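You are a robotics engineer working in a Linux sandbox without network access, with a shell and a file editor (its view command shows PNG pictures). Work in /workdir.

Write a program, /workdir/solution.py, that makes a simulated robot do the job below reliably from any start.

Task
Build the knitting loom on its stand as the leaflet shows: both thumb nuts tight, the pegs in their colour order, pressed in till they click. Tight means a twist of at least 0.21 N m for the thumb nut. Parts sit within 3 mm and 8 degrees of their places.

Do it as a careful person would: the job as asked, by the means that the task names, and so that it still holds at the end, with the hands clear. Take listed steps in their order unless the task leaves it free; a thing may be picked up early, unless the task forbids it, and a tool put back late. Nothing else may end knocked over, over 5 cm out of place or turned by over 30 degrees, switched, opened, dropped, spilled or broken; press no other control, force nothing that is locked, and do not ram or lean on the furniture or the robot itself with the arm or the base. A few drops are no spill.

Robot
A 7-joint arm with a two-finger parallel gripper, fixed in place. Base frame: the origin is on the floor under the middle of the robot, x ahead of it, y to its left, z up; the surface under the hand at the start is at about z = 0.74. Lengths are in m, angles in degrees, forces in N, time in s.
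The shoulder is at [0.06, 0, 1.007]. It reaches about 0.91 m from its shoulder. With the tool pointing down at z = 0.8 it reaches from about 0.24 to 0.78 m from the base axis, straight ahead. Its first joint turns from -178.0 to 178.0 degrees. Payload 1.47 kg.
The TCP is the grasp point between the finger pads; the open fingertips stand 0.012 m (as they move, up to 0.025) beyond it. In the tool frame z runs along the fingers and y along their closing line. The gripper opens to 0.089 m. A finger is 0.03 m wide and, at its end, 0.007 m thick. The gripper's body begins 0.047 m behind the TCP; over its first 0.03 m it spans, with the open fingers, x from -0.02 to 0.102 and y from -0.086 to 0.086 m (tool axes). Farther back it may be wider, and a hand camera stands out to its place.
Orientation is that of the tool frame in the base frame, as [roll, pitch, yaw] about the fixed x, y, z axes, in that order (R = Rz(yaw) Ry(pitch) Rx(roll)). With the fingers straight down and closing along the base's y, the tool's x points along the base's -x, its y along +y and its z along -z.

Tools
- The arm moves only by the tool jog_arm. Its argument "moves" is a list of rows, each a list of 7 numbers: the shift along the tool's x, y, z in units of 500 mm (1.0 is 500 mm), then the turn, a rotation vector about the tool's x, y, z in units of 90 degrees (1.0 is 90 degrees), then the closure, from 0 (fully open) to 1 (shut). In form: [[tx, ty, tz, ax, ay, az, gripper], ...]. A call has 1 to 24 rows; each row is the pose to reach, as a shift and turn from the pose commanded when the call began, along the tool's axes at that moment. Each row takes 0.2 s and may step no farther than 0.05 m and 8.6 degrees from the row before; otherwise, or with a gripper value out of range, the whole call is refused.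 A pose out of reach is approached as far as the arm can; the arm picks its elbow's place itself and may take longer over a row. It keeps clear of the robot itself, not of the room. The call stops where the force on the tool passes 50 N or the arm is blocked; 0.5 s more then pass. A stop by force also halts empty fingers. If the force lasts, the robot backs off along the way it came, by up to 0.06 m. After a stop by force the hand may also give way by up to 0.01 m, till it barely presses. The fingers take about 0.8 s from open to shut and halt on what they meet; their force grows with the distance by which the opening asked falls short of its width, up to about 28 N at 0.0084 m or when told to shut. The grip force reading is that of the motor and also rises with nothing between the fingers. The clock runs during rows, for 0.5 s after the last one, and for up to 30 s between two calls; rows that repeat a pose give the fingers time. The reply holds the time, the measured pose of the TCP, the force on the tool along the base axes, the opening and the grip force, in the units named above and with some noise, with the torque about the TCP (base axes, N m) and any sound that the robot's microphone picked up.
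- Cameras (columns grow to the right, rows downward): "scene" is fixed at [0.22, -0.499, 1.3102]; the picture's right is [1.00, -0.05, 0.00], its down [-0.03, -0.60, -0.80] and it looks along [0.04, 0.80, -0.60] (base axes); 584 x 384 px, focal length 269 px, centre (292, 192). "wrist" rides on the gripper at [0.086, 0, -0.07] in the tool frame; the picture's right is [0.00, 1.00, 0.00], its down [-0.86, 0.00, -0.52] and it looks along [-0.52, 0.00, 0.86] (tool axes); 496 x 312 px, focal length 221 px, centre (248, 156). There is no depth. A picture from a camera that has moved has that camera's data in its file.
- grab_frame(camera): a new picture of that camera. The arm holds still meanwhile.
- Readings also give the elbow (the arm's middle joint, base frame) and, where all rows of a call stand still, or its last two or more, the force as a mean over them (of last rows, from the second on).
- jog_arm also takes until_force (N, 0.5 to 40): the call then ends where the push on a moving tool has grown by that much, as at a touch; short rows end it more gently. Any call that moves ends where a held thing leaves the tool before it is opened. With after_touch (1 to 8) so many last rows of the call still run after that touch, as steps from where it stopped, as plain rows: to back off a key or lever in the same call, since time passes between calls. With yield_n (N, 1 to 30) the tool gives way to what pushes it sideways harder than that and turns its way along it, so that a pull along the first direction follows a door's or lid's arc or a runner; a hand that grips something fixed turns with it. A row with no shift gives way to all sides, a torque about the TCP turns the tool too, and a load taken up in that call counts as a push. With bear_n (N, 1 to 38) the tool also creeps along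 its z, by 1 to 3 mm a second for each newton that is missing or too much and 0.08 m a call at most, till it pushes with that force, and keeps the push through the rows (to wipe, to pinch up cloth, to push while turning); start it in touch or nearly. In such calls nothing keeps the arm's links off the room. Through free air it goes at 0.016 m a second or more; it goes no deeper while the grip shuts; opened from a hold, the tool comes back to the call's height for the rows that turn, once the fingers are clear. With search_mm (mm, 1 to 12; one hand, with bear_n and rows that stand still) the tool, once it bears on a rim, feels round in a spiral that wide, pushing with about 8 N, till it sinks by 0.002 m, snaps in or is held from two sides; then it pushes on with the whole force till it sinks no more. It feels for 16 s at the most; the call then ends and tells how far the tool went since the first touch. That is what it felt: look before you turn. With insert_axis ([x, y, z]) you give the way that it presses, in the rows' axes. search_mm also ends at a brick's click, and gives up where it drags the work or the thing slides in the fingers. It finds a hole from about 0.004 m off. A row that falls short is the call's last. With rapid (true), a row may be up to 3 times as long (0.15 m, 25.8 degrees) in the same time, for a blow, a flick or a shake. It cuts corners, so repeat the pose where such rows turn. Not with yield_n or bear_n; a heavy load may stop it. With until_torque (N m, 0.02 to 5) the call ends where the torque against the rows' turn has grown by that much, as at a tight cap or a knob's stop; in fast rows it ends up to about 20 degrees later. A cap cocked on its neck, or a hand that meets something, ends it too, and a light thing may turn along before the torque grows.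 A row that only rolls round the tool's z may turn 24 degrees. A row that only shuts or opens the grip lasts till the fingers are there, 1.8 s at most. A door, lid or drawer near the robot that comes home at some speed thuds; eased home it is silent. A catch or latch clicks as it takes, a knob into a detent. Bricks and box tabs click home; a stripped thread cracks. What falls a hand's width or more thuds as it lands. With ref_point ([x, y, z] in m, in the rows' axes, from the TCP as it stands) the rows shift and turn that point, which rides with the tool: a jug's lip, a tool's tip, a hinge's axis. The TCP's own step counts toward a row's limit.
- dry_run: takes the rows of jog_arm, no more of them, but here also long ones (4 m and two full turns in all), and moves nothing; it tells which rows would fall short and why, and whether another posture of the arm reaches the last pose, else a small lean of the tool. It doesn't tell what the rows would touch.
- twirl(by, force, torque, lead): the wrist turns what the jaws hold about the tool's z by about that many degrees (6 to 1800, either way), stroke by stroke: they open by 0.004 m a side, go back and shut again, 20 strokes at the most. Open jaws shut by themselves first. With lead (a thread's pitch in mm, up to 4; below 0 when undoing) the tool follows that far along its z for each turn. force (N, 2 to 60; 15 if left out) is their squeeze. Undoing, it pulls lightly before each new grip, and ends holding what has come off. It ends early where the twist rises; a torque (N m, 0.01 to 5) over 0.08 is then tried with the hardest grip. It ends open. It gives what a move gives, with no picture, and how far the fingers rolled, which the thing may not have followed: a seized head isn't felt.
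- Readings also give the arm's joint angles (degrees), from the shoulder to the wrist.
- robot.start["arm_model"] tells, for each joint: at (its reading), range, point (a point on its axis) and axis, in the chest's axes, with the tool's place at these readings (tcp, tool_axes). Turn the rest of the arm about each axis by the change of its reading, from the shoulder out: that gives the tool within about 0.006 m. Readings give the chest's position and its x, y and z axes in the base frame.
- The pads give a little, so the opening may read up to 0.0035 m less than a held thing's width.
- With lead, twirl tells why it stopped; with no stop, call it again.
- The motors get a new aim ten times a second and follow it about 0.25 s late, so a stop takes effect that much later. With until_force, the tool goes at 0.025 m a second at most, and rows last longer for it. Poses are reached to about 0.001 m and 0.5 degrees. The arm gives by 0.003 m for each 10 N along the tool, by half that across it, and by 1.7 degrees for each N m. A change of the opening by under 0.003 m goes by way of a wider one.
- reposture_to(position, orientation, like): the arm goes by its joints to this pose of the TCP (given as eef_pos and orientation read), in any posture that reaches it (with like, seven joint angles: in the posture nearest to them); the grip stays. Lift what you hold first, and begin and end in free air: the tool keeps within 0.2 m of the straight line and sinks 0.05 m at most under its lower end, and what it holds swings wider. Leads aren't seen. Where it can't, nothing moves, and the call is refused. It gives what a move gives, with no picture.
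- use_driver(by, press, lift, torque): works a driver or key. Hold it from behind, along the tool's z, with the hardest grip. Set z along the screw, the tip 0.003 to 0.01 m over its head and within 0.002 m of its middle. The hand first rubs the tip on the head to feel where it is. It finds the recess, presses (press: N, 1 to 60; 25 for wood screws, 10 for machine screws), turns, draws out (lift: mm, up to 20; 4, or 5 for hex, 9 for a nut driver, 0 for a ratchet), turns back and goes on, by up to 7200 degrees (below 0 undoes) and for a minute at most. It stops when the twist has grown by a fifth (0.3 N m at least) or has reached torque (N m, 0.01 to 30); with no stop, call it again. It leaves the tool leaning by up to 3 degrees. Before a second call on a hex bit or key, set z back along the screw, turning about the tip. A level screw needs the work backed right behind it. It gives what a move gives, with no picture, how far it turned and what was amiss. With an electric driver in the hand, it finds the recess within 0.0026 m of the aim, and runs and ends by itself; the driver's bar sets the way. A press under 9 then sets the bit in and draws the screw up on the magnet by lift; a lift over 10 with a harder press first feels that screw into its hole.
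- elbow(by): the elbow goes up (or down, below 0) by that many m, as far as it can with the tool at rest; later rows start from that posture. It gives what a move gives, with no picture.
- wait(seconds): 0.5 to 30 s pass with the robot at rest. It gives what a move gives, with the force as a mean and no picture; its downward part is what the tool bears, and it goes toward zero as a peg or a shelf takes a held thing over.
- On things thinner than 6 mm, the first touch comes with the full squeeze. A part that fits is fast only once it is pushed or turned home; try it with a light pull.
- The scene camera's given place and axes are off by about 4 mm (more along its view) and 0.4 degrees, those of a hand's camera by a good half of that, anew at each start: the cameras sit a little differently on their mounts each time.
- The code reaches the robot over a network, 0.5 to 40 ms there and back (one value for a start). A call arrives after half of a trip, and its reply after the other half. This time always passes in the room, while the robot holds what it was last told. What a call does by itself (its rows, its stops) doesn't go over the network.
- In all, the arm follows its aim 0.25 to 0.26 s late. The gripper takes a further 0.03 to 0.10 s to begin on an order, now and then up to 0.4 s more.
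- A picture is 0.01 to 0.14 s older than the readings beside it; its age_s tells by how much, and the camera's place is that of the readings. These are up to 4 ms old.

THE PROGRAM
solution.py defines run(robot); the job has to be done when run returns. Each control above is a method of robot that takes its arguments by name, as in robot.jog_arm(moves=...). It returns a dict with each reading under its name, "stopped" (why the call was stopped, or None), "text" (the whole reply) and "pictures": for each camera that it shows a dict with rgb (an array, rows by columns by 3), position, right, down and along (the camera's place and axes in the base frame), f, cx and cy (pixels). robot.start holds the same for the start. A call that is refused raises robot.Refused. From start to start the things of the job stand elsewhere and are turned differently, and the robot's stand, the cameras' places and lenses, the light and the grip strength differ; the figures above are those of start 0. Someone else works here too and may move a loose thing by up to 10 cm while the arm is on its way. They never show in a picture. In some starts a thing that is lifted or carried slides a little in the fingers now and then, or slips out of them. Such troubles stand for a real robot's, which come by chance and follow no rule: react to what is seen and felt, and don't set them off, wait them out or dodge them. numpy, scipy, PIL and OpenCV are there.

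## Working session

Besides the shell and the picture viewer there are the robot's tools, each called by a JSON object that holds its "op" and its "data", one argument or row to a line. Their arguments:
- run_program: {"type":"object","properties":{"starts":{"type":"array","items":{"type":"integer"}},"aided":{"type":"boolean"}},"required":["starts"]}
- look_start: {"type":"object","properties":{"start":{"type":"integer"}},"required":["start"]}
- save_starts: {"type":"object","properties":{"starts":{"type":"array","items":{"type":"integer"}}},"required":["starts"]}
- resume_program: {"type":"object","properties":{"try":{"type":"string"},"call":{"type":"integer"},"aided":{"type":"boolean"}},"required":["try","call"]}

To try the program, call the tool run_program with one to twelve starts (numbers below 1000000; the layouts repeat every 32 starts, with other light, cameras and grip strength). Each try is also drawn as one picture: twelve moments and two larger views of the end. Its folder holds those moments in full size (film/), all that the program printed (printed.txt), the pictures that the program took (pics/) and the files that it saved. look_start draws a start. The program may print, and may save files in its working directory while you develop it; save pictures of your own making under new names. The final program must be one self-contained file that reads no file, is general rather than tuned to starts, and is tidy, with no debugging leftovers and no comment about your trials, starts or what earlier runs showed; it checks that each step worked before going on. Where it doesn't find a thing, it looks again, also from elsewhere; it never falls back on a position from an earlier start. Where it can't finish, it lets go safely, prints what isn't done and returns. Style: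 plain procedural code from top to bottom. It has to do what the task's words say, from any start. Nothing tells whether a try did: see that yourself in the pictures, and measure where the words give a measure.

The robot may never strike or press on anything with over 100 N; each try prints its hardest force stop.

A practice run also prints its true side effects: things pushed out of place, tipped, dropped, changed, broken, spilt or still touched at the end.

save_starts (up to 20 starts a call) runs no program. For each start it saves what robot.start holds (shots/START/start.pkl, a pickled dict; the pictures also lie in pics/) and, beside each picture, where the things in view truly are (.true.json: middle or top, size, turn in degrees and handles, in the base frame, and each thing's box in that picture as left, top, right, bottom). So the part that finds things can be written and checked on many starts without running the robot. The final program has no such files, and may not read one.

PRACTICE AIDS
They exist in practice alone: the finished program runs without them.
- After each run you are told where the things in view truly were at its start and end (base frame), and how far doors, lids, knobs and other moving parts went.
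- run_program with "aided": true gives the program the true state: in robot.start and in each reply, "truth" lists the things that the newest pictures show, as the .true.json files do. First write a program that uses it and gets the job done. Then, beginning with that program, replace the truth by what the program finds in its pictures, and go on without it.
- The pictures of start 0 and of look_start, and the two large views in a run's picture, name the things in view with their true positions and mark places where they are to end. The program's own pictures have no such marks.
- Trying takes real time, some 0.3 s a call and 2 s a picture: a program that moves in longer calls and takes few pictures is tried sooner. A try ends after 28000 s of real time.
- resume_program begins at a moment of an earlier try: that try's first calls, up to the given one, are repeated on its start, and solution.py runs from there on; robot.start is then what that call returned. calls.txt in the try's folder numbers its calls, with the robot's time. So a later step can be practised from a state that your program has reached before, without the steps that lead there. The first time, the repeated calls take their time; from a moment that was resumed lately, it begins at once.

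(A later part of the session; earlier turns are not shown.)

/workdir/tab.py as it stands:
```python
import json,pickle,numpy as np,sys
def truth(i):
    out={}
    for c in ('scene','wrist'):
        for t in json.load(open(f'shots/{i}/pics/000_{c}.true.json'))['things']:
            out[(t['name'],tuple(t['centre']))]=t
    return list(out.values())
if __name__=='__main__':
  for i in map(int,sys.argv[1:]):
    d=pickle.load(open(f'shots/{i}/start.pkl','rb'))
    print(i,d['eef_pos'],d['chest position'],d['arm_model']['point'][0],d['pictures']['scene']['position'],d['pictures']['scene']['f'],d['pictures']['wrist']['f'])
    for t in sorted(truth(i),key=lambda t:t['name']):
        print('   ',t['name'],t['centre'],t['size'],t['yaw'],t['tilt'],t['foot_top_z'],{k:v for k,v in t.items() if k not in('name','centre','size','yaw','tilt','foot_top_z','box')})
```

```bash
cd /workdir; cat > tab2.py <<'E'
from tab import *
for i in range(32):
    T=truth(i)
    d=pickle.load(open(f'shots/{i}/start.pkl','rb'))
    pegs=[t for t in T if 'peg' in t['name']]
    s=f"{i}: n={len(T)} pegs up {sum(t['tilt']<5 for t in pegs)} lying {sum(t['tilt']>=5 for t in pegs)} maxr {max(np.hypot(t['centre'][0]-.06,t['centre'][1]) for t in T):.2f} minr {min(np.hypot(t['centre'][0]-.06,t['centre'][1]) for t in T):.2f}"
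    print(s, d['chest position'], d['arm_model']['point'][0])
    for t in T:
        z=t['centre'][2]; n=t['name']; ti=t['tilt']
        ok=('peg' in n and ((ti==0 and abs(z-.763)<.0015) or (ti==87 and abs(z-.755)<.0015))) or ('ring' in n and ti==0 and abs(z-.756)<.0015) or ('nut' in n and ti==0) or ('sleeve' in n and ti==0)
        if not ok: print('     ',n,t['centre'],t['yaw'],ti,t['foot_top_z'])
E
python3 tab2.py
```

```text
0: n=16 pegs up 6 lying 5 maxr 0.82 minr 0.34 [-0.0001, -0.0001, 1.0072] [0.06, 0.0, 0.0]
1: n=16 pegs up 6 lying 5 maxr 0.72 minr 0.35 [0.0001, -0.0001, 1.0071] [0.06, 0.0, 0.0]
2: n=16 pegs up 6 lying 5 maxr 0.73 minr 0.27 [0.0, 0.0, 1.007] [0.06, 0.0, 0.0]
      teal loom peg [0.745, 0.034, 0.746] 134.0 87 [0.736, 0.756]
3: n=16 pegs up 5 lying 6 maxr 0.71 minr 0.38 [-0.0001, 0.0001, 1.007] [0.06, 0.0, 0.0]
      teal loom peg [0.605, 0.286, 0.774] 0.0 0 [0.751, 0.798]
      yellow loom peg [0.678, 0.343, 0.754] 122.0 90 [0.748, 0.761]
      teal loom peg [0.71, 0.205, 0.754] -137.0 85 [0.745, 0.763]
      yellow loom peg [0.538, 0.061, 0.746] -129.0 87 [0.735, 0.757]
      pink loom peg [0.587, 0.102, 0.754] 68.0 90 [0.748, 0.761]
4: n=16 pegs up 4 lying 7 maxr 0.69 minr 0.28 [-0.0, -0.0, 1.007] [0.06, 0.0, 0.0]
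      teal loom peg [0.614, 0.089, 0.762] 155.0 61 [0.743, 0.781]
5: n=16 pegs up 6 lying 5 maxr 0.69 minr 0.32 [0.0, -0.0001, 1.0069] [0.06, 0.0, 0.0]
      loom ring [0.104, 0.625, 0.756] 126.0 4 [0.739, 0.772]
      teal loom peg [0.42, 0.11, 0.746] -122.0 87 [0.736, 0.756]
6: n=16 pegs up 4 lying 7 maxr 0.82 minr 0.45 [0.0001, -0.0001, 1.007] [0.06, 0.0, 0.0]
      loom ring [0.268, 0.586, 0.755] -110.0 7 [0.735, 0.775]
      wooden sleeve [0.475, 0.196, 0.749] -56.0 90 [0.736, 0.763]
      thumb nut [0.325, 0.377, 0.752] 164.0 52 [0.732, 0.772]
      yellow loom peg [0.666, 0.087, 0.753] 43.0 109 [0.737, 0.77]
7: n=16 pegs up 6 lying 5 maxr 0.70 minr 0.33 [0.0, 0.0, 1.007] [0.06, 0.0, 0.0]
      wooden sleeve [0.157, 0.365, 0.749] 132.0 90 [0.736, 0.763]
8: n=16 pegs up 7 lying 4 maxr 0.77 minr 0.39 [0.0001, -0.0002, 1.007] [0.06, 0.0, 0.0]
      loom ring [0.271, 0.517, 0.755] 24.0 7 [0.735, 0.775]
      teal loom peg [0.782, 0.147, 0.754] 26.0 90 [0.748, 0.761]
9: n=16 pegs up 10 lying 1 maxr 0.75 minr 0.35 [0.0, 0.0001, 1.007] [0.06, 0.0, 0.0]
      loom ring [0.283, 0.527, 0.755] 43.0 7 [0.74, 0.771]
10: n=14 pegs up 3 lying 6 maxr 0.87 minr 0.50 [0.0001, 0.0001, 1.0071] [0.06, 0.0, 0.0]
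      pink loom peg [0.548, 0.214, 0.75] 131.0 70 [0.734, 0.766]
      teal loom peg [0.653, 0.382, 0.763] 112.0 56 [0.743, 0.784]
      yellow loom peg [0.837, 0.397, 0.746] 150.0 87 [0.736, 0.756]
11: n=16 pegs up 7 lying 4 maxr 0.72 minr 0.29 [0.0001, -0.0, 1.007] [0.06, 0.0, 0.0]
      loom ring [0.227, 0.483, 0.754] 24.0 6 [0.736, 0.773]
12: n=16 pegs up 3 lying 8 maxr 0.80 minr 0.37 [0.0002, 0.0001, 1.0071] [0.06, 0.0, 0.0]
      pink loom peg [0.652, 0.008, 0.755] 33.0 114 [0.737, 0.773]
      pink loom peg [0.317, 0.263, 0.746] -134.0 87 [0.738, 0.754]
13: n=16 pegs up 6 lying 5 maxr 0.83 minr 0.38 [0.0, 0.0, 1.0069] [0.06, 0.0, 0.0]
      wooden sleeve [0.31, 0.29, 0.749] -44.0 90 [0.736, 0.763]
      thumb nut [0.399, 0.231, 0.751] 154.0 52 [0.733, 0.77]
      teal loom peg [0.683, 0.017, 0.746] -51.0 87 [0.737, 0.755]
      teal loom peg [0.744, 0.193, 0.762] 131.0 61 [0.742, 0.782]
      pink loom peg [0.779, 0.252, 0.754] 168.0 90 [0.748, 0.761]
      teal loom peg [0.457, 0.19, 0.754] -105.0 90 [0.748, 0.761]
14: n=16 pegs up 5 lying 6 maxr 0.65 minr 0.34 [-0.0001, -0.0, 1.007] [0.06, 0.0, 0.0]
      thumb nut [0.141, 0.417, 0.751] -38.0 53 [0.733, 0.77]
      teal loom peg [0.608, 0.344, 0.754] 137.0 90 [0.748, 0.761]
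      teal loom peg [0.498, 0.28, 0.761] -98.0 64 [0.742, 0.78]
15: n=16 pegs up 6 lying 5 maxr 0.68 minr 0.28 [0.0001, 0.0001, 1.0069] [0.06, 0.0, 0.0]
16: n=16 pegs up 7 lying 4 maxr 0.71 minr 0.30 [-0.0, 0.0001, 1.007] [0.06, 0.0, 0.0]
      wooden sleeve [0.741, 0.204, 0.749] 136.0 90 [0.736, 0.763]
      teal loom peg [0.53, -0.022, 0.754] -89.0 90 [0.748, 0.761]
17: n=16 pegs up 6 lying 5 maxr 0.81 minr 0.37 [-0.0, 0.0, 1.0071] [0.06, 0.0, 0.0]
18: n=16 pegs up 6 lying 5 maxr 0.83 minr 0.43 [-0.0001, 0.0001, 1.0072] [0.06, 0.0, 0.0]
      wooden sleeve [0.499, 0.098, 0.749] 137.0 90 [0.736, 0.763]
19: n=16 pegs up 5 lying 6 maxr 0.84 minr 0.42 [0.0001, -0.0001, 1.0072] [0.06, 0.0, 0.0]
      loom ring [0.24, 0.647, 0.754] -73.0 4 [0.738, 0.771]
      yellow loom peg [0.816, 0.355, 0.746] 112.0 87 [0.735, 0.757]
      teal loom peg [0.516, 0.199, 0.755] 149.0 86 [0.746, 0.763]
      yellow loom peg [0.381, 0.315, 0.746] 48.0 87 [0.735, 0.757]
20: n=16 pegs up 5 lying 6 maxr 0.75 minr 0.32 [-0.0001, -0.0, 1.0071] [0.06, 0.0, 0.0]
      yellow loom peg [0.744, 0.311, 0.746] -45.0 87 [0.735, 0.757]
21: n=16 pegs up 7 lying 4 maxr 0.75 minr 0.34 [0.0001, -0.0001, 1.0069] [0.06, 0.0, 0.0]
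22: n=16 pegs up 8 lying 3 maxr 0.77 minr 0.34 [-0.0, 0.0001, 1.0069] [0.06, 0.0, 0.0]
      teal loom peg [0.41, 0.136, 0.75] 144.0 70 [0.733, 0.767]
      yellow loom peg [0.468, 0.075, 0.746] 48.0 87 [0.735, 0.757]
23: n=15 pegs up 5 lying 5 maxr 0.75 minr 0.38 [-0.0001, 0.0001, 1.007] [0.06, 0.0, 0.0]
      teal loom peg [0.439, 0.207, 0.755] -173.0 86 [0.746, 0.764]
24: n=16 pegs up 7 lying 4 maxr 0.74 minr 0.33 [-0.0002, -0.0, 1.007] [0.06, 0.0, 0.0]
      yellow loom peg [0.586, 0.201, 0.762] 16.0 61 [0.743, 0.781]
25: n=16 pegs up 6 lying 5 maxr 0.73 minr 0.36 [-0.0001, 0.0, 1.007] [0.06, 0.0, 0.0]
      wooden sleeve [0.415, -0.025, 0.749] 90.0 90 [0.736, 0.763]
      wooden sleeve [0.591, -0.238, 0.749] 173.0 90 [0.736, 0.763]
      thumb nut [0.44, 0.229, 0.753] 97.0 90 [0.735, 0.771]
      teal loom peg [0.716, -0.266, 0.746] -92.0 87 [0.738, 0.754]
      yellow loom peg [0.624, -0.04, 0.763] -168.0 56 [0.743, 0.784]
26: n=16 pegs up 5 lying 5 maxr 0.72 minr 0.33 [0.0002, 0.0, 1.007] [0.06, 0.0, 0.0]
      thumb nut [0.142, 0.411, 0.748] 152.0 13 [0.738, 0.759]
      teal loom peg [0.536, 0.071, 0.746] -71.0 87 [0.736, 0.756]
      teal loom peg [0.426, 0.155, 0.754] -15.0 90 [0.748, 0.761]
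      teal loom peg [0.638, 0.378, 0.746] 66.0 87 [0.737, 0.755]
      loom project board [0.38, 0.387, 0.751] -45.0 0 [0.74, 0.762]
27: n=16 pegs up 1 lying 8 maxr 0.86 minr 0.40 [0.0, 0.0002, 1.0068] [0.06, 0.0, 0.0]
      loom ring [0.345, 0.51, 0.756] 82.0 7 [0.734, 0.777]
      wooden sleeve [0.488, 0.11, 0.749] -46.0 90 [0.736, 0.763]
      teal loom peg [0.677, -0.029, 0.754] -46.0 90 [0.748, 0.761]
      pink loom peg [0.48, 0.156, 0.753] -52.0 110 [0.739, 0.768]
      teal loom peg [0.623, -0.032, 0.746] -114.0 87 [0.737, 0.755]
      pink loom peg [0.901, 0.187, 0.746] -150.0 87 [0.735, 0.757]
      loom stand [0.593, 0.317, 0.801] -45.0 0 [0.749, 0.854]
      loom project board [0.557, 0.281, 0.751] -45.0 0 [0.74, 0.762]
28: n=16 pegs up 6 lying 5 maxr 0.77 minr 0.32 [0.0, 0.0, 1.0071] [0.06, 0.0, 0.0]
      loom ring [0.202, 0.51, 0.756] -83.0 5 [0.736, 0.775]
      teal loom peg [0.692, 0.093, 0.746] 167.0 87 [0.736, 0.756]
29: n=16 pegs up 6 lying 5 maxr 0.67 minr 0.34 [0.0, -0.0, 1.007] [0.06, 0.0, 0.0]
      thumb nut [0.577, -0.162, 0.752] -131.0 54 [0.733, 0.77]
      pink loom peg [0.63, -0.166, 0.752] 48.0 105 [0.738, 0.766]
30: n=16 pegs up 6 lying 5 maxr 0.70 minr 0.35 [-0.0001, 0.0, 1.0069] [0.06, 0.0, 0.0]
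      pink loom peg [0.686, 0.262, 0.754] 159.0 90 [0.748, 0.761]
31: n=16 pegs up 4 lying 7 maxr 0.72 minr 0.38 [-0.0002, -0.0, 1.0071] [0.06, 0.0, 0.0]
      loom ring [0.266, 0.654, 0.755] 134.0 4 [0.74, 0.771]
      teal loom peg [0.585, 0.096, 0.754] 3.0 90 [0.748, 0.761]
```

```bash
cd /workdir; python3 tab.py 26 27 | grep -E "board|stand"; python3 - <<'E'
from tab import *
from collections import Counter
for i in range(32):
    T=truth(i); print(i,sorted(Counter(t['name'].split()[0] for t in T if 'peg' in t['name']).items()),set(tuple(t['size']) for t in T))
E
python3 -c "
import cv2,numpy as np
ims=[cv2.imread(f'shots/{i}/pics/000_scene.png') for i in range(32)]
cv2.imwrite('v/b.png',np.vstack([np.hstack(ims[9+r*3:9+r*3+3]) for r in range(4)]))
ims.append(ims[0])
cv2.imwrite('v/c.png',np.vstack([np.hstack(ims[21+r*3:21+r*3+3]) for r in range(4)]))
"
```

```text
    loom project board [0.38, 0.387, 0.751] [0.62, 0.28, 0.022] -45.0 0 [0.74, 0.762] {}
    loom project board [0.557, 0.281, 0.751] [0.62, 0.28, 0.022] -45.0 0 [0.74, 0.762] {}
    loom stand [0.593, 0.317, 0.801] [0.26, 0.15, 0.105] -45.0 0 [0.749, 0.854] {}
0 [('pink', 4), ('teal', 4), ('yellow', 3)] {(0.239, 0.139, 0.014), (0.028, 0.028, 0.014), (0.014, 0.014, 0.047), (0.02, 0.02, 0.055)}
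1 [('pink', 4), ('teal', 4), ('yellow', 3)] {(0.239, 0.139, 0.014), (0.028, 0.028, 0.014), (0.014, 0.014, 0.047), (0.02, 0.02, 0.055)}
2 [('pink', 4), ('teal', 4), ('yellow', 3)] {(0.239, 0.139, 0.014), (0.028, 0.028, 0.014), (0.014, 0.014, 0.047), (0.02, 0.02, 0.055)}
3 [('pink', 4), ('teal', 4), ('yellow', 3)] {(0.239, 0.139, 0.014), (0.028, 0.028, 0.014), (0.014, 0.014, 0.047), (0.02, 0.02, 0.055)}
4 [('pink', 4), ('teal', 4), ('yellow', 3)] {(0.239, 0.139, 0.014), (0.028, 0.028, 0.014), (0.014, 0.014, 0.047), (0.02, 0.02, 0.055)}
5 [('pink', 4), ('teal', 4), ('yellow', 3)] {(0.239, 0.139, 0.014), (0.028, 0.028, 0.014), (0.014, 0.014, 0.047), (0.02, 0.02, 0.055)}
6 [('pink', 3), ('teal', 4), ('yellow', 4)] {(0.239, 0.139, 0.014), (0.028, 0.028, 0.014), (0.014, 0.014, 0.047), (0.02, 0.02, 0.055)}
7 [('pink', 4), ('teal', 4), ('yellow', 3)] {(0.239, 0.139, 0.014), (0.028, 0.028, 0.014), (0.014, 0.014, 0.047), (0.02, 0.02, 0.055)}
8 [('pink', 4), ('teal', 4), ('yellow', 3)] {(0.239, 0.139, 0.014), (0.028, 0.028, 0.014), (0.014, 0.014, 0.047), (0.02, 0.02, 0.055)}
9 [('pink', 4), ('teal', 3), ('yellow', 4)] {(0.239, 0.139, 0.014), (0.028, 0.028, 0.014), (0.014, 0.014, 0.047), (0.02, 0.02, 0.055)}
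10 [('pink', 3), ('teal', 4), ('yellow', 2)] {(0.239, 0.139, 0.014), (0.028, 0.028, 0.014), (0.014, 0.014, 0.047), (0.02, 0.02, 0.055)}
11 [('pink', 4), ('teal', 4), ('yellow', 3)] {(0.239, 0.139, 0.014), (0.028, 0.028, 0.014), (0.014, 0.014, 0.047), (0.02, 0.02, 0.055)}
12 [('pink', 4), ('teal', 4), ('yellow', 3)] {(0.239, 0.139, 0.014), (0.028, 0.028, 0.014), (0.014, 0.014, 0.047), (0.02, 0.02, 0.055)}
13 [('pink', 3), ('teal', 4), ('yellow', 4)] {(0.239, 0.139, 0.014), (0.028, 0.028, 0.014), (0.014, 0.014, 0.047), (0.02, 0.02, 0.055)}
14 [('pink', 4), ('teal', 4), ('yellow', 3)] {(0.239, 0.139, 0.014), (0.028, 0.028, 0.014), (0.014, 0.014, 0.047), (0.02, 0.02, 0.055)}
15 [('pink', 4), ('teal', 4), ('yellow', 3)] {(0.239, 0.139, 0.014), (0.028, 0.028, 0.014), (0.014, 0.014, 0.047), (0.02, 0.02, 0.055)}
16 [('pink', 4), ('teal', 4), ('yellow', 3)] {(0.239, 0.139, 0.014), (0.028, 0.028, 0.014), (0.014, 0.014, 0.047), (0.02, 0.02, 0.055)}
17 [('pink', 4), ('teal', 4), ('yellow', 3)] {(0.239, 0.139, 0.014), (0.028, 0.028, 0.014), (0.014, 0.014, 0.047), (0.02, 0.02, 0.055)}
18 [('pink', 4), ('teal', 4), ('yellow', 3)] {(0.239, 0.139, 0.014), (0.028, 0.028, 0.014), (0.014, 0.014, 0.047), (0.02, 0.02, 0.055)}
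19 [('pink', 4), ('teal', 4), ('yellow', 3)] {(0.239, 0.139, 0.014), (0.028, 0.028, 0.014), (0.014, 0.014, 0.047), (0.02, 0.02, 0.055)}
20 [('pink', 4), ('teal', 4), ('yellow', 3)] {(0.239, 0.139, 0.014), (0.028, 0.028, 0.014), (0.014, 0.014, 0.047), (0.02, 0.02, 0.055)}
21 [('pink', 4), ('teal', 4), ('yellow', 3)] {(0.239, 0.139, 0.014), (0.028, 0.028, 0.014), (0.014, 0.014, 0.047), (0.02, 0.02, 0.055)}
22 [('pink', 4), ('teal', 4), ('yellow', 3)] {(0.239, 0.139, 0.014), (0.028, 0.028, 0.014), (0.014, 0.014, 0.047), (0.02, 0.02, 0.055)}
23 [('pink', 2), ('teal', 4), ('yellow', 4)] {(0.239, 0.139, 0.014), (0.028, 0.028, 0.014), (0.014, 0.014, 0.047), (0.02, 0.02, 0.055)}
24 [('pink', 4), ('teal', 4), ('yellow', 3)] {(0.239, 0.139, 0.014), (0.028, 0.028, 0.014), (0.014, 0.014, 0.047), (0.02, 0.02, 0.055)}
25 [('pink', 3), ('teal', 4), ('yellow', 4)] {(0.239, 0.139, 0.014), (0.028, 0.028, 0.014), (0.014, 0.014, 0.047), (0.02, 0.02, 0.055)}
26 [('pink', 2), ('teal', 4), ('yellow', 4)] {(0.02, 0.02, 0.055), (0.62, 0.28, 0.022), (0.239, 0.139, 0.014), (0.028, 0.028, 0.014), (0.014, 0.014, 0.047)}
27 [('pink', 3), ('teal', 2), ('yellow', 4)] {(0.26, 0.15, 0.105), (0.02, 0.02, 0.055), (0.62, 0.28, 0.022), (0.239, 0.139, 0.014), (0.028, 0.028, 0.014), (0.014, 0.014, 0.047)}
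28 [('pink', 4), ('teal', 4), ('yellow', 3)] {(0.239, 0.139, 0.014), (0.028, 0.028, 0.014), (0.014, 0.014, 0.047), (0.02, 0.02, 0.055)}
29 [('pink', 4), ('teal', 4), ('yellow', 3)] {(0.239, 0.139, 0.014), (0.028, 0.028, 0.014), (0.014, 0.014, 0.047), (0.02, 0.02, 0.055)}
30 [('pink', 4), ('teal', 4), ('yellow', 3)] {(0.239, 0.139, 0.014), (0.028, 0.028, 0.014), (0.014, 0.014, 0.047), (0.02, 0.02, 0.055)}
31 [('pink', 4), ('teal', 4), ('yellow', 3)] {(0.239, 0.139, 0.014), (0.028, 0.028, 0.014), (0.014, 0.014, 0.047), (0.02, 0.02, 0.055)}
```

View /workdir/v/c.png

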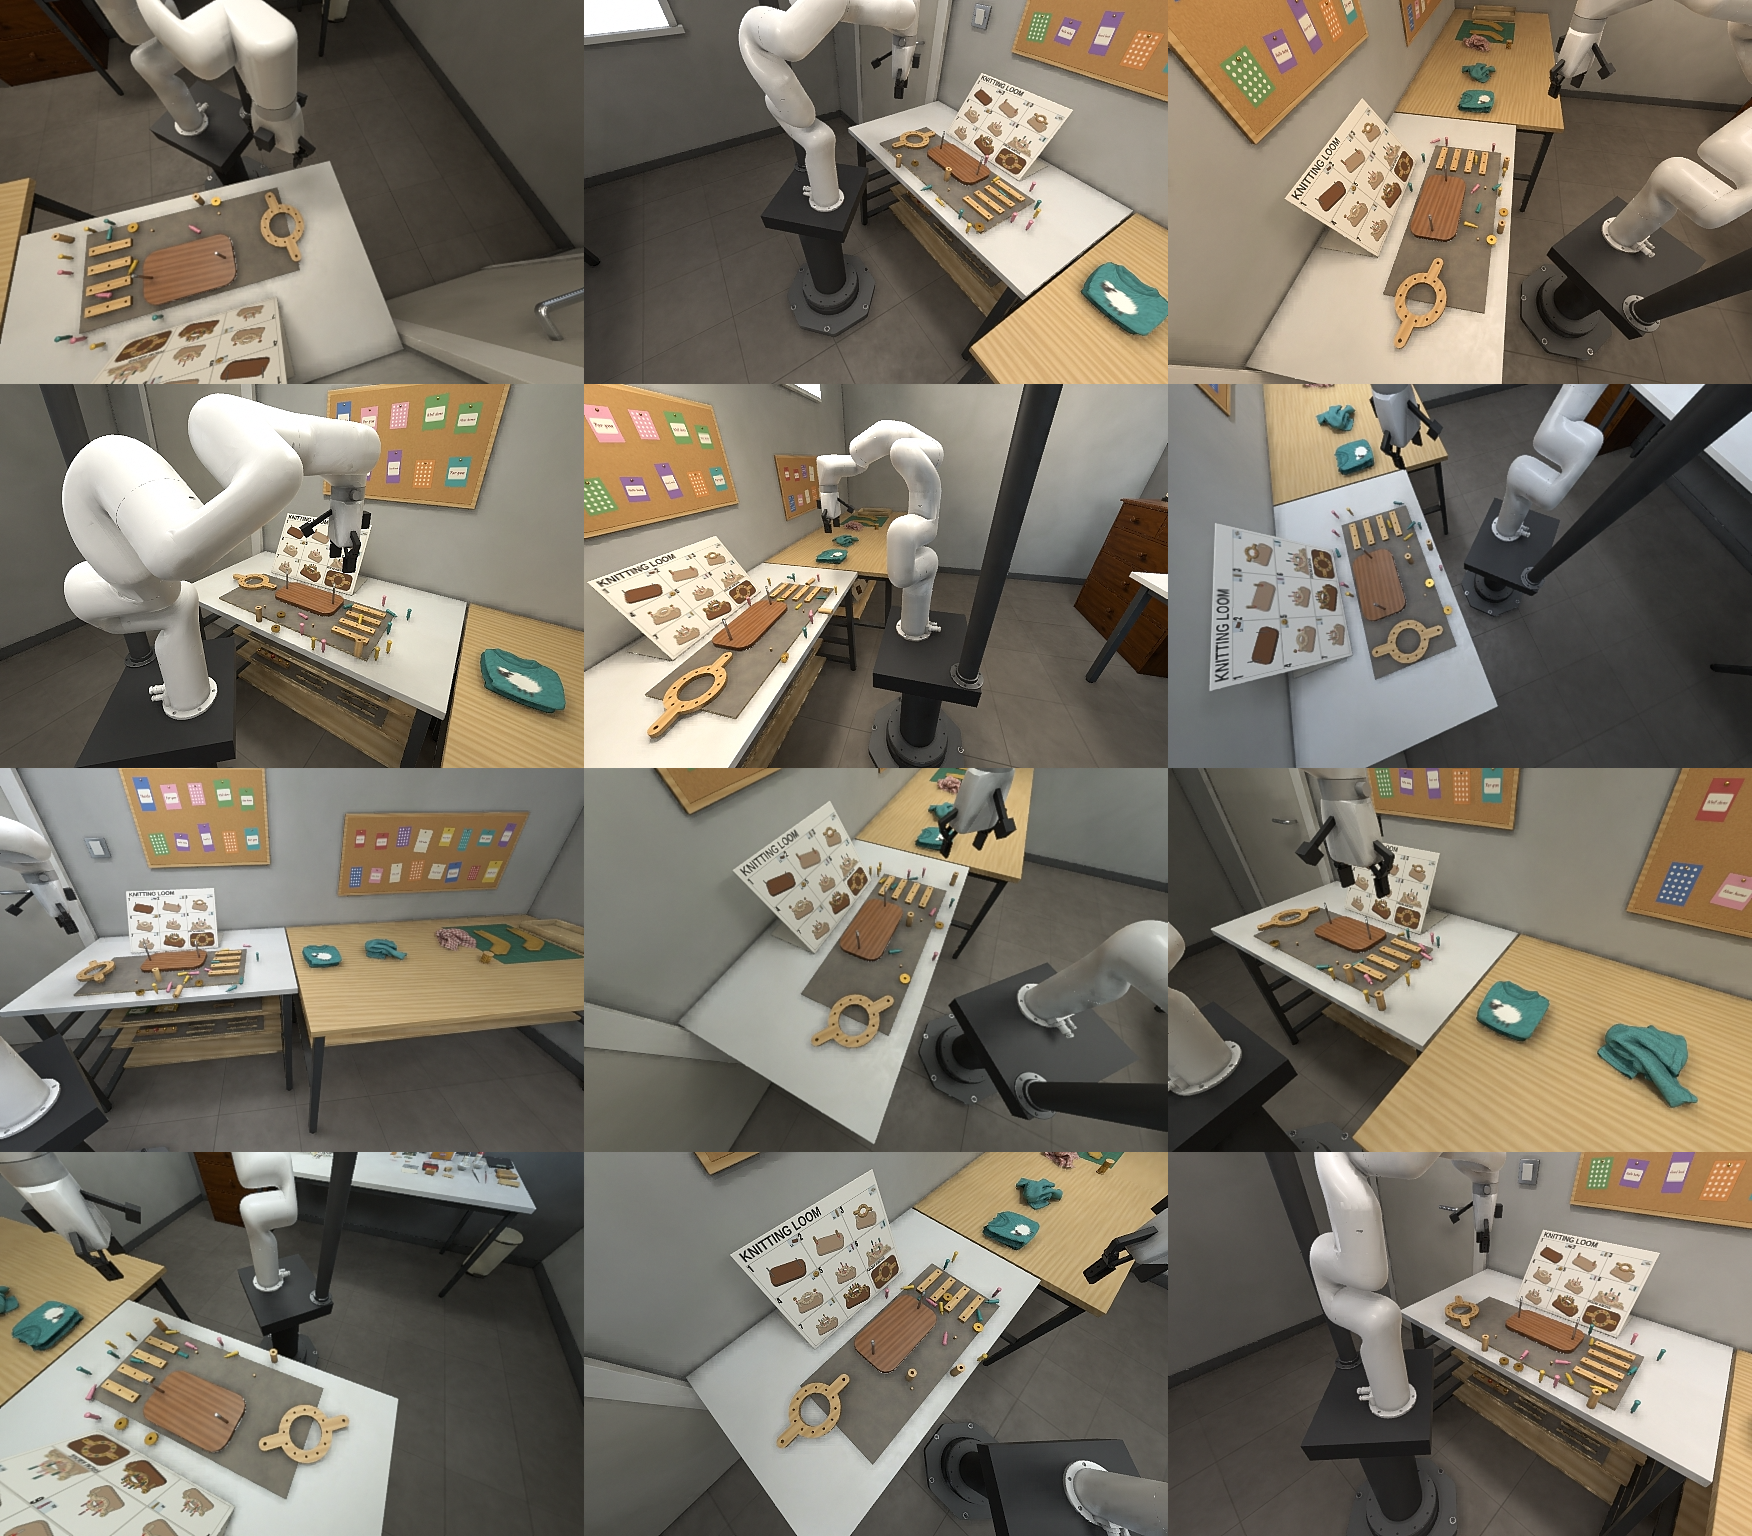

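```bash
cd /workdir; cat > geo.py <<'E'
import numpy as np,pickle
def ray(c,u,v):
    d=np.array(c['along'])+(u-c['cx'])/c['f']*np.array(c['right'])+(v-c['cy'])/c['f']*np.array(c['down']); return d/np.linalg.norm(d)
def onz(c,u,v,z):
    d=ray(c,u,v); p=np.array(c['position']); return p+d*(z-p[2])/d[2]
def proj(c,P):
    q=np.asarray(P)-c['position']; z=q@c['along']
    return np.stack([c['cx']+c['f']*(q@c['right'])/z,c['cy']+c['f']*(q@c['down'])/z],-1)
E
python3 - <<'E'
from geo import *
d=pickle.load(open('shots/0/start.pkl','rb'));c=d['pictures']['scene']
f=lambda x,y,z:print(onz(c,220+x/4,60+y/4,z).round(3))
f(525,420,.77);f(740,508,.77);f(515,352,.74);f(915,500,.74);f(405,340,.749);f(230,443,.749);f(905,790,.749);f(1022,578,.749)
E
cat > lib0.py <<'E'
import numpy as np, cv2, time, pickle
from scipy.spatial.transform import Rotation as Rot
S={}
def note(r):
    S['r']=r
    S['p']=np.array(r['eef_pos']); S['R']=Rot.from_euler('xyz',r['orientation'],degrees=True).as_matrix()
    return r
def tool(yaw,tilt=0.0,roll=0.0):
    """heading yaw (deg): camera sits behind; tilt>0: fingers point forward"""
    R0=np.diag([-1.,1,-1])
    return Rot.from_euler('z',yaw,degrees=True).as_matrix()@Rot.from_euler('y',-tilt,degrees=True).as_matrix()@R0@Rot.from_euler('z',roll,degrees=True).as_matrix()
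def move(robot,p,R=None,g=None,step=0.04,ang=8.0,hold=0,**kw):
    if g is not None: S['g']=g
    R=S['R'] if R is None else R
    while True:
        d=S['R'].T@(np.array(p)-S['p']); w=Rot.from_matrix(S['R'].T@R).as_rotvec(degrees=True)
        n=max(1,int(np.ceil(max(np.linalg.norm(d)/step,np.linalg.norm(w)/ang))))
        m=min(n,24-hold)
        rows=[[*(d*k/n/0.5),*(w*k/n/90),S['g']] for k in range(1,m+1)]
        rows+=[rows[-1]]*hold
        r=note(robot.jog_arm(moves=[[float(x) for x in row] for row in rows],**kw))
        if m==n or r['stopped']: return r
def snap(robot,name,cam='wrist'):
    r=robot.grab_frame(camera=cam); c=r['pictures'][cam]
    pickle.dump({'c':c,'p':S['p'],'R':S['R'],'truth':r.get('truth')},open(name+'.pkl','wb'))
    return c
def look(robot,target,dist,yaw,pitch,g=0.0):
    """camera looks at target from dist, heading yaw, pitch = angle from straight down"""
    R=tool(yaw,pitch-31.17)
    al=R@np.array([-0.5177,0,0.8556]); cam=np.array(target)-al*dist
    return move(robot,cam-R@np.array([0.086,0,-0.07]),R,g)
E
cat lib0.py - > solution.py <<'E'
def run(robot):
    note(robot.start); S['g']=0.0
    print(robot.start.keys())
    r=look(robot,[0.66,0.41,0.85],0.33,45,45); print(r['text'], r.keys(), r['pictures'].keys())
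    t=time.time(); snap(robot,'a0'); print(time.time()-t)
    r=look(robot,[0.72,0.33,0.79],0.2,45,45); print(r['text']); snap(robot,'a1')
    r=look(robot,[0.55,0.27,0.77],0.3,45,0); print(r['text']); snap(robot,'a2')
    r=look(robot,[0.272,0.433,0.76],0.2,45,0); print(r['text']); snap(robot,'a3')
    r=look(robot,[0.43,0.13,0.76],0.18,45,20); print(r['text']); snap(robot,'a4')
    r=look(robot,[0.66,0.05,0.76],0.22,10,20); print(r['text']); snap(robot,'a5')
    print(robot.wait(seconds=0.5))
E
```

```text
[0.492 0.375 0.77 ]
[0.643 0.223 0.77 ]
[0.529 0.569 0.74 ]
[0.831 0.268 0.74 ]
[0.406 0.586 0.749]
[0.208 0.381 0.749]
[ 0.646 -0.062  0.749]
[0.852 0.145 0.749]
```

{"op": "run_program", "data": {
  "starts": [0],
  "aided": true
}}

```text
start 0: the program ran to its end; ended at 15 s after 13 calls; force stops 0; side effects: none; picture: runs/004_start0/film.png
truly, at the start (base frame, m): loom ring middle [0.272, 0.433, 0.756], turned -85.0 degrees; wooden sleeve middle [0.336, 0.201, 0.767], turned 173.0 degrees; wooden sleeve middle [0.587, -0.051, 0.767], turned 71.0 degrees; thumb nut middle [0.387, 0.13, 0.747], turned -67.0 degrees; thumb nut middle [0.426, 0.1, 0.747], turned -153.0 degrees; pink loom peg middle [0.841, 0.2, 0.763], turned -122.0 degrees; teal loom peg middle [0.682, -0.079, 0.763], turned 102.0 degrees; yellow loom peg middle [0.625, -0.006, 0.755], turned 58.0 degrees; pink loom peg middle [0.512, 0.018, 0.763], turned 52.0 degrees; teal loom peg middle [0.755, 0.056, 0.755], turned 123.0 degrees; yellow loom peg middle [0.7, 0.205, 0.755], turned -30.0 degrees; pink loom peg middle [0.454, 0.147, 0.755], turned 139.0 degrees; teal loom peg middle [0.877, 0.113, 0.763], turned -17.0 degrees; yellow loom peg middle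 [0.477, 0.041, 0.763], turned 146.0 degrees; pink loom peg middle [0.566, 0.107, 0.755], turned -100.0 degrees; teal loom peg middle [0.719, 0.261, 0.763], turned -42.0 degrees
truly, at the end (base frame, m): loom ring middle [0.272, 0.433, 0.756], turned -85.0 degrees; wooden sleeve middle [0.587, -0.051, 0.767], turned 71.0 degrees; pink loom peg middle [0.841, 0.2, 0.763], turned -122.0 degrees; teal loom peg middle [0.682, -0.079, 0.763], turned 102.0 degrees; yellow loom peg middle [0.625, -0.006, 0.755], turned 58.0 degrees; pink loom peg middle [0.512, 0.018, 0.763], turned 52.0 degrees; teal loom peg middle [0.755, 0.056, 0.755], turned 123.0 degrees; yellow loom peg middle [0.7, 0.205, 0.755], turned -30.0 degrees; teal loom peg middle [0.877, 0.113, 0.763], turned -17.0 degrees; pink loom peg middle [0.566, 0.107, 0.755], turned -100.0 degrees; teal loom peg middle [0.719, 0.261, 0.763], turned -42.0 degrees; yellow loom peg middle [0.559, 0.038, 0.755], turned 0.0 degrees; loom project board middle [0.522, 0.246, 0.751], turned -45.0 degrees; loom stand middle [0.557, 0.281, 0.801], turned -45.0 degrees; loom leaflet middle [0.727, 0.451, 0.873], turned -45.0 degrees; folded teal baby t-shirt middle [0.995, -0.214, 0.77], turned -44.0 degrees
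52.8], 'elbow': [0.3324, -0.1163, 1.0351], 'chest position': [-0.0001, -0.0001, 1.0072], 'chest axes': [[1.0, 0.0, 0.0], [0.0, 1.0, 0.0], [0.0, 0.0, 1.0]], 'truth': [{'name': 'loom ring', 'centre': [0.272, 0.433, 0.756], 'size': [0.239, 0.139, 0.014], 'yaw': -85.0, 'tilt': 0, 'foot_top_z': [0.749, 0.763]}, {'name': 'wooden sleeve', 'centre': [0.336, 0.201, 0.767], 'size': [0.02, 0.02, 0.055], 'yaw': 173.0, 'tilt': 0, 'foot_top_z': [0.74, 0.795]}, {'name': 'wooden sleeve', 'centre': [0.587, -0.051, 0.767], 'size': [0.02, 0.02, 0.055], 'yaw': 71.0, 'tilt': 0, 'foot_top_z': [0.74, 0.795]}, {'name': 'thumb nut', 'centre': [0.387, 0.13, 0.747], 'size': [0.028, 0.028, 0.014], 'yaw': -67.0, 'tilt': 0, 'foot_top_z': [0.74, 0.754]}, {'name': 'thumb nut', 'centre': [0.426, 0.1, 0.747], 'size': [0.028, 0.028, 0.014], 'yaw': -153.0, 'tilt': 0, 'foot_top_z': [0.74, 0.754]}, {'name': 'pink loom peg', 'centre': [0.841, 0.2, 0.763], 'size': [0.014, 0.014, 0.047], 'yaw': -122.0, 'tilt': 0, 'foot_top_z': [0.74, 0.787]}, {'name': 'teal loom peg', 'centre': [0.682, -0.079, 0.763], 'size': [0.014, 0.014, 0.047], 'yaw': 102.0, 'tilt': 0, 'foot_top_z': [0.74, 0.787]}, {'name': 'yellow loom peg', 'centre': [0.625, -0.006, 0.755], 'size': [0.014, 0.014, 0.047], 'yaw': 58.0, 'tilt': 87, 'foot_top_z': [0.747, 0.763]}, {'name': 'pink loom peg', 'centre': [0.512, 0.018, 0.763], 'size': [0.014, 0.014, 0.047], 'yaw': 52.0, 'tilt': 0, 'foot_top_z': [0.74, 0.787]}, {'name': 'teal loom peg', 'centre': [0.755, 0.056, 0.755], 'size': [0.014, 0.014, 0.047], 'yaw': 123.0, 'tilt': 87, 'foot_top_z': [0.747, 0.763]}, {'name': 'yellow loom peg', 'centre': [0.7, 0.205, 0.755], 'size': [0.014, 0.014, 0.047], 'yaw': -30.0, 'tilt': 87, 'foot_top_z': [0.747, 0.763]}, {'name': 'pink loom peg', 'centre': [0.454, 0.147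, 0.755], 'size': [0.014, 0.014, 0.047], 'yaw': 139.0, 'tilt': 87, 'foot_top_z': [0.747, 0.763]}, {'name': 'teal loom peg', 'centre': [0.877, 0.113, 0.763], 'size': [0.014, 0.014, 0.047], 'yaw': -17.0, 'tilt': 0, 'foot_top_z': [0.74, 0.787]}, {'name': 'yellow loom peg', 'centre': [0.477, 0.041, 0.763], 'size': [0.014, 0.014, 0.047], 'yaw': 146.0, 'tilt': 0, 'foot_top_z': [0.74, 0.787]}, {'name': 'pink loom peg', 'centre': [0.566, 0.107, 0.755], 'size': [0.014, 0.014, 0.047], 'yaw': -100.0, 'tilt': 87, 'foot_top_z': [0.747, 0.763]}, {'name': 'teal loom peg', 'centre': [0.719, 0.261, 0.763], 'size': [0.014, 0.014, 0.047], 'yaw': -42.0, 'tilt': 0, 'foot_top_z': [0.74, 0.787]}], 'pictures': {}}
```

```bash
cd /workdir/runs/004_start0; ls . pics; cut -c1-300 printed.txt | head -60; cat calls.txt | cut -c1-200
```

```text
.:
a0.pkl
a1.pkl
a2.pkl
a3.pkl
a4.pkl
a5.pkl
calls.txt
film
film.png
pics
printed.txt
solution.py

pics:
000_scene.json
000_scene.png
000_wrist.json
000_wrist.png
002_wrist.json
002_wrist.png
004_wrist.json
004_wrist.png
007_wrist.json
007_wrist.png
009_wrist.json
009_wrist.png
012_wrist.json
012_wrist.png
014_wrist.json
014_wrist.png
dict_keys(['stopped', 'text', 'time_s', 'eef_pos', 'orientation', 'ft_force', 'moment', 'gripper_width', 'grip_force', 'joint angles', 'elbow', 'chest position', 'chest axes', 'truth', 'pictures', 'arm_model'])
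time_s: 2.5
eef_pos: [0.5672, 0.3138, 1.0346]
orientation: [180.0, 14.0, -135.3]
ft_force: [0.1, -0.4, 0.0]
moment: [0.07, 0.06, 0.0]
gripper_width: 0.0888
grip_force: 0.0
joint angles: [-26.6, 28.8, 72.2, 93.2, -29.1, 64.8, -175.2]
elbow: [0.2199, -0.0267, 1.2552]
joints allow a turn about the tool's z of: [360.0, -10.0]
chest position: [-0.0, -0.0002, 1.0072]
chest axes: [[1.0, -0.0002, -0.0001], [0.0002, 1.0, 0.0], [0.0001, 0.0, 1.0]] dict_keys(['stopped', 'text', 'time_s', 'eef_pos', 'orientation', 'ft_force', 'moment', 'gripper_width', 'grip_force', 'joint angles', 'elbow', "joints allow a turn about the tool's z of", 'chest position', 'chest axes', '
0.9330291748046875
time_s: 4.8
eef_pos: [0.691, 0.3043, 0.8865]
orientation: [-179.9, 13.8, -134.5]
ft_force: [0.0, -0.1, 0.4]
moment: [0.03, 0.01, -0.05]
gripper_width: 0.0888
grip_force: 0.0
joint angles: [-13.6, 61.1, 66.4, 72.9, -56.1, 65.1, -175.4]
elbow: [0.3329, -0.0195, 1.1316]
joints allow a turn about the tool's z of: [360.0, 0.0]
chest position: [-0.0001, -0.0001, 1.0072]
chest axes: [[1.0, 0.0, 0.0], [0.0, 1.0, 0.0], [0.0, 0.0, 1.0]]
time_s: 6.3
eef_pos: [0.6311, 0.3005, 0.9276]
orientation: [179.8, -8.9, -134.8]
ft_force: [0.5, -0.1, -0.2]
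moment: [0.01, 0.01, 0.0]
gripper_width: 0.0888
grip_force: 0.0
joint angles: [4.1, 78.0, 103.2, 44.2, -89.9, 116.6, -175.3]
elbow: [0.3399, 0.0711, 1.0788]
out of reach, approached as far as the arm can: row 4 (row 4: joint 7 at its end (1 is at the shoulder); short by 0.021 m and 7.0 degrees)
joints allow a turn about the tool's z of: [350.0, 0.0]
chest position: [-0.0001, -0.0001, 1.0072]
chest axes: [[1.0, 0.0, 0.0], [0.0, 1.0, 0.0], [0.0, 0.0, 1.0]]
time_s: 8.9
eef_pos: [0.2983, 0.459, 0.8552]
orientation: [-179.8, -31.5, -135.2]
ft_force: [0.2, -0.5, 0.5]
moment: [-0.02, 0.05, -0.04]
gripper_width: 0.0888
grip_force: 0.0
joint angles: [19.6, 89.4, 102.9, 69.1, -68.7, 123.6, -126.2]
elbow: [0.3173, 0.1471, 1.0255]
joints allow a turn about the tool's z of: [330.0, -50.0]
chest position: [-0.0001, -0.0001, 1.0072]
chest axes: [[1.0, 0.0, 0.0], [0.0, 1.0, 0.0], [0.0, 0.0, 1.0]]
time_s: 12.0
eef_pos: [0.434, 0.1375, 0.8429]
orientation: [-179.9, -11.4, -135.2]
ft_force: [0.3, 1.6, -0.4]
moment: [0.03, 0.0, 0.01]
gripper_width: 0.0888
grip_force: 0.1
joint angles: [-48.7, 100.1, 108.7, 124.0, -81.8, 120.9, -148.0]
elbow: [0.2899, -0.1861, 0.9699]
1 2.5 s jog_arm
2 2.5 s grab_frame
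3 4.8 s jog_arm
4 4.8 s grab_frame
5 6.3 s jog_arm
6 6.3 s grab_frame
7 8.9 s jog_arm
8 8.9 s grab_frame
9 12.0 s jog_arm
10 12.0 s grab_frame
11 14.1 s jog_arm
12 14.2 s grab_frame
13 15.2 s wait
```

```bash
cd /workdir; cat > mont.py <<'E'
import cv2,numpy as np,sys
# mont.py out scale cols files...
out,s,cols=sys.argv[1],float(sys.argv[2]),int(sys.argv[3])
ims=[cv2.imread(f) for f in sys.argv[4:]]
h=max(i.shape[0] for i in ims);w=max(i.shape[1] for i in ims)
o=[]
for f,i in zip(sys.argv[4:],ims):
    i=cv2.copyMakeBorder(i,0,h-i.shape[0],0,w-i.shape[1],0)
    i=cv2.resize(i,None,fx=s,fy=s,interpolation=cv2.INTER_CUBIC if s>=1 else cv2.INTER_AREA)
    cv2.putText(i,f.split('/')[-1][:-4],(3,12),0,0.45,(0,255,0),1); o.append(i)
while len(o)%cols: o.append(o[0]*0)
cv2.imwrite(out,np.vstack([np.hstack(o[k:k+cols]) for k in range(0,len(o),cols)]))
E
P=runs/004_start0/pics; python3 mont.py v/a.png 2 2 $P/002_wrist.png $P/004_wrist.png $P/007_wrist.png $P/009_wrist.png $P/012_wrist.png $P/014_wrist.png
```

```text
(no output)
```

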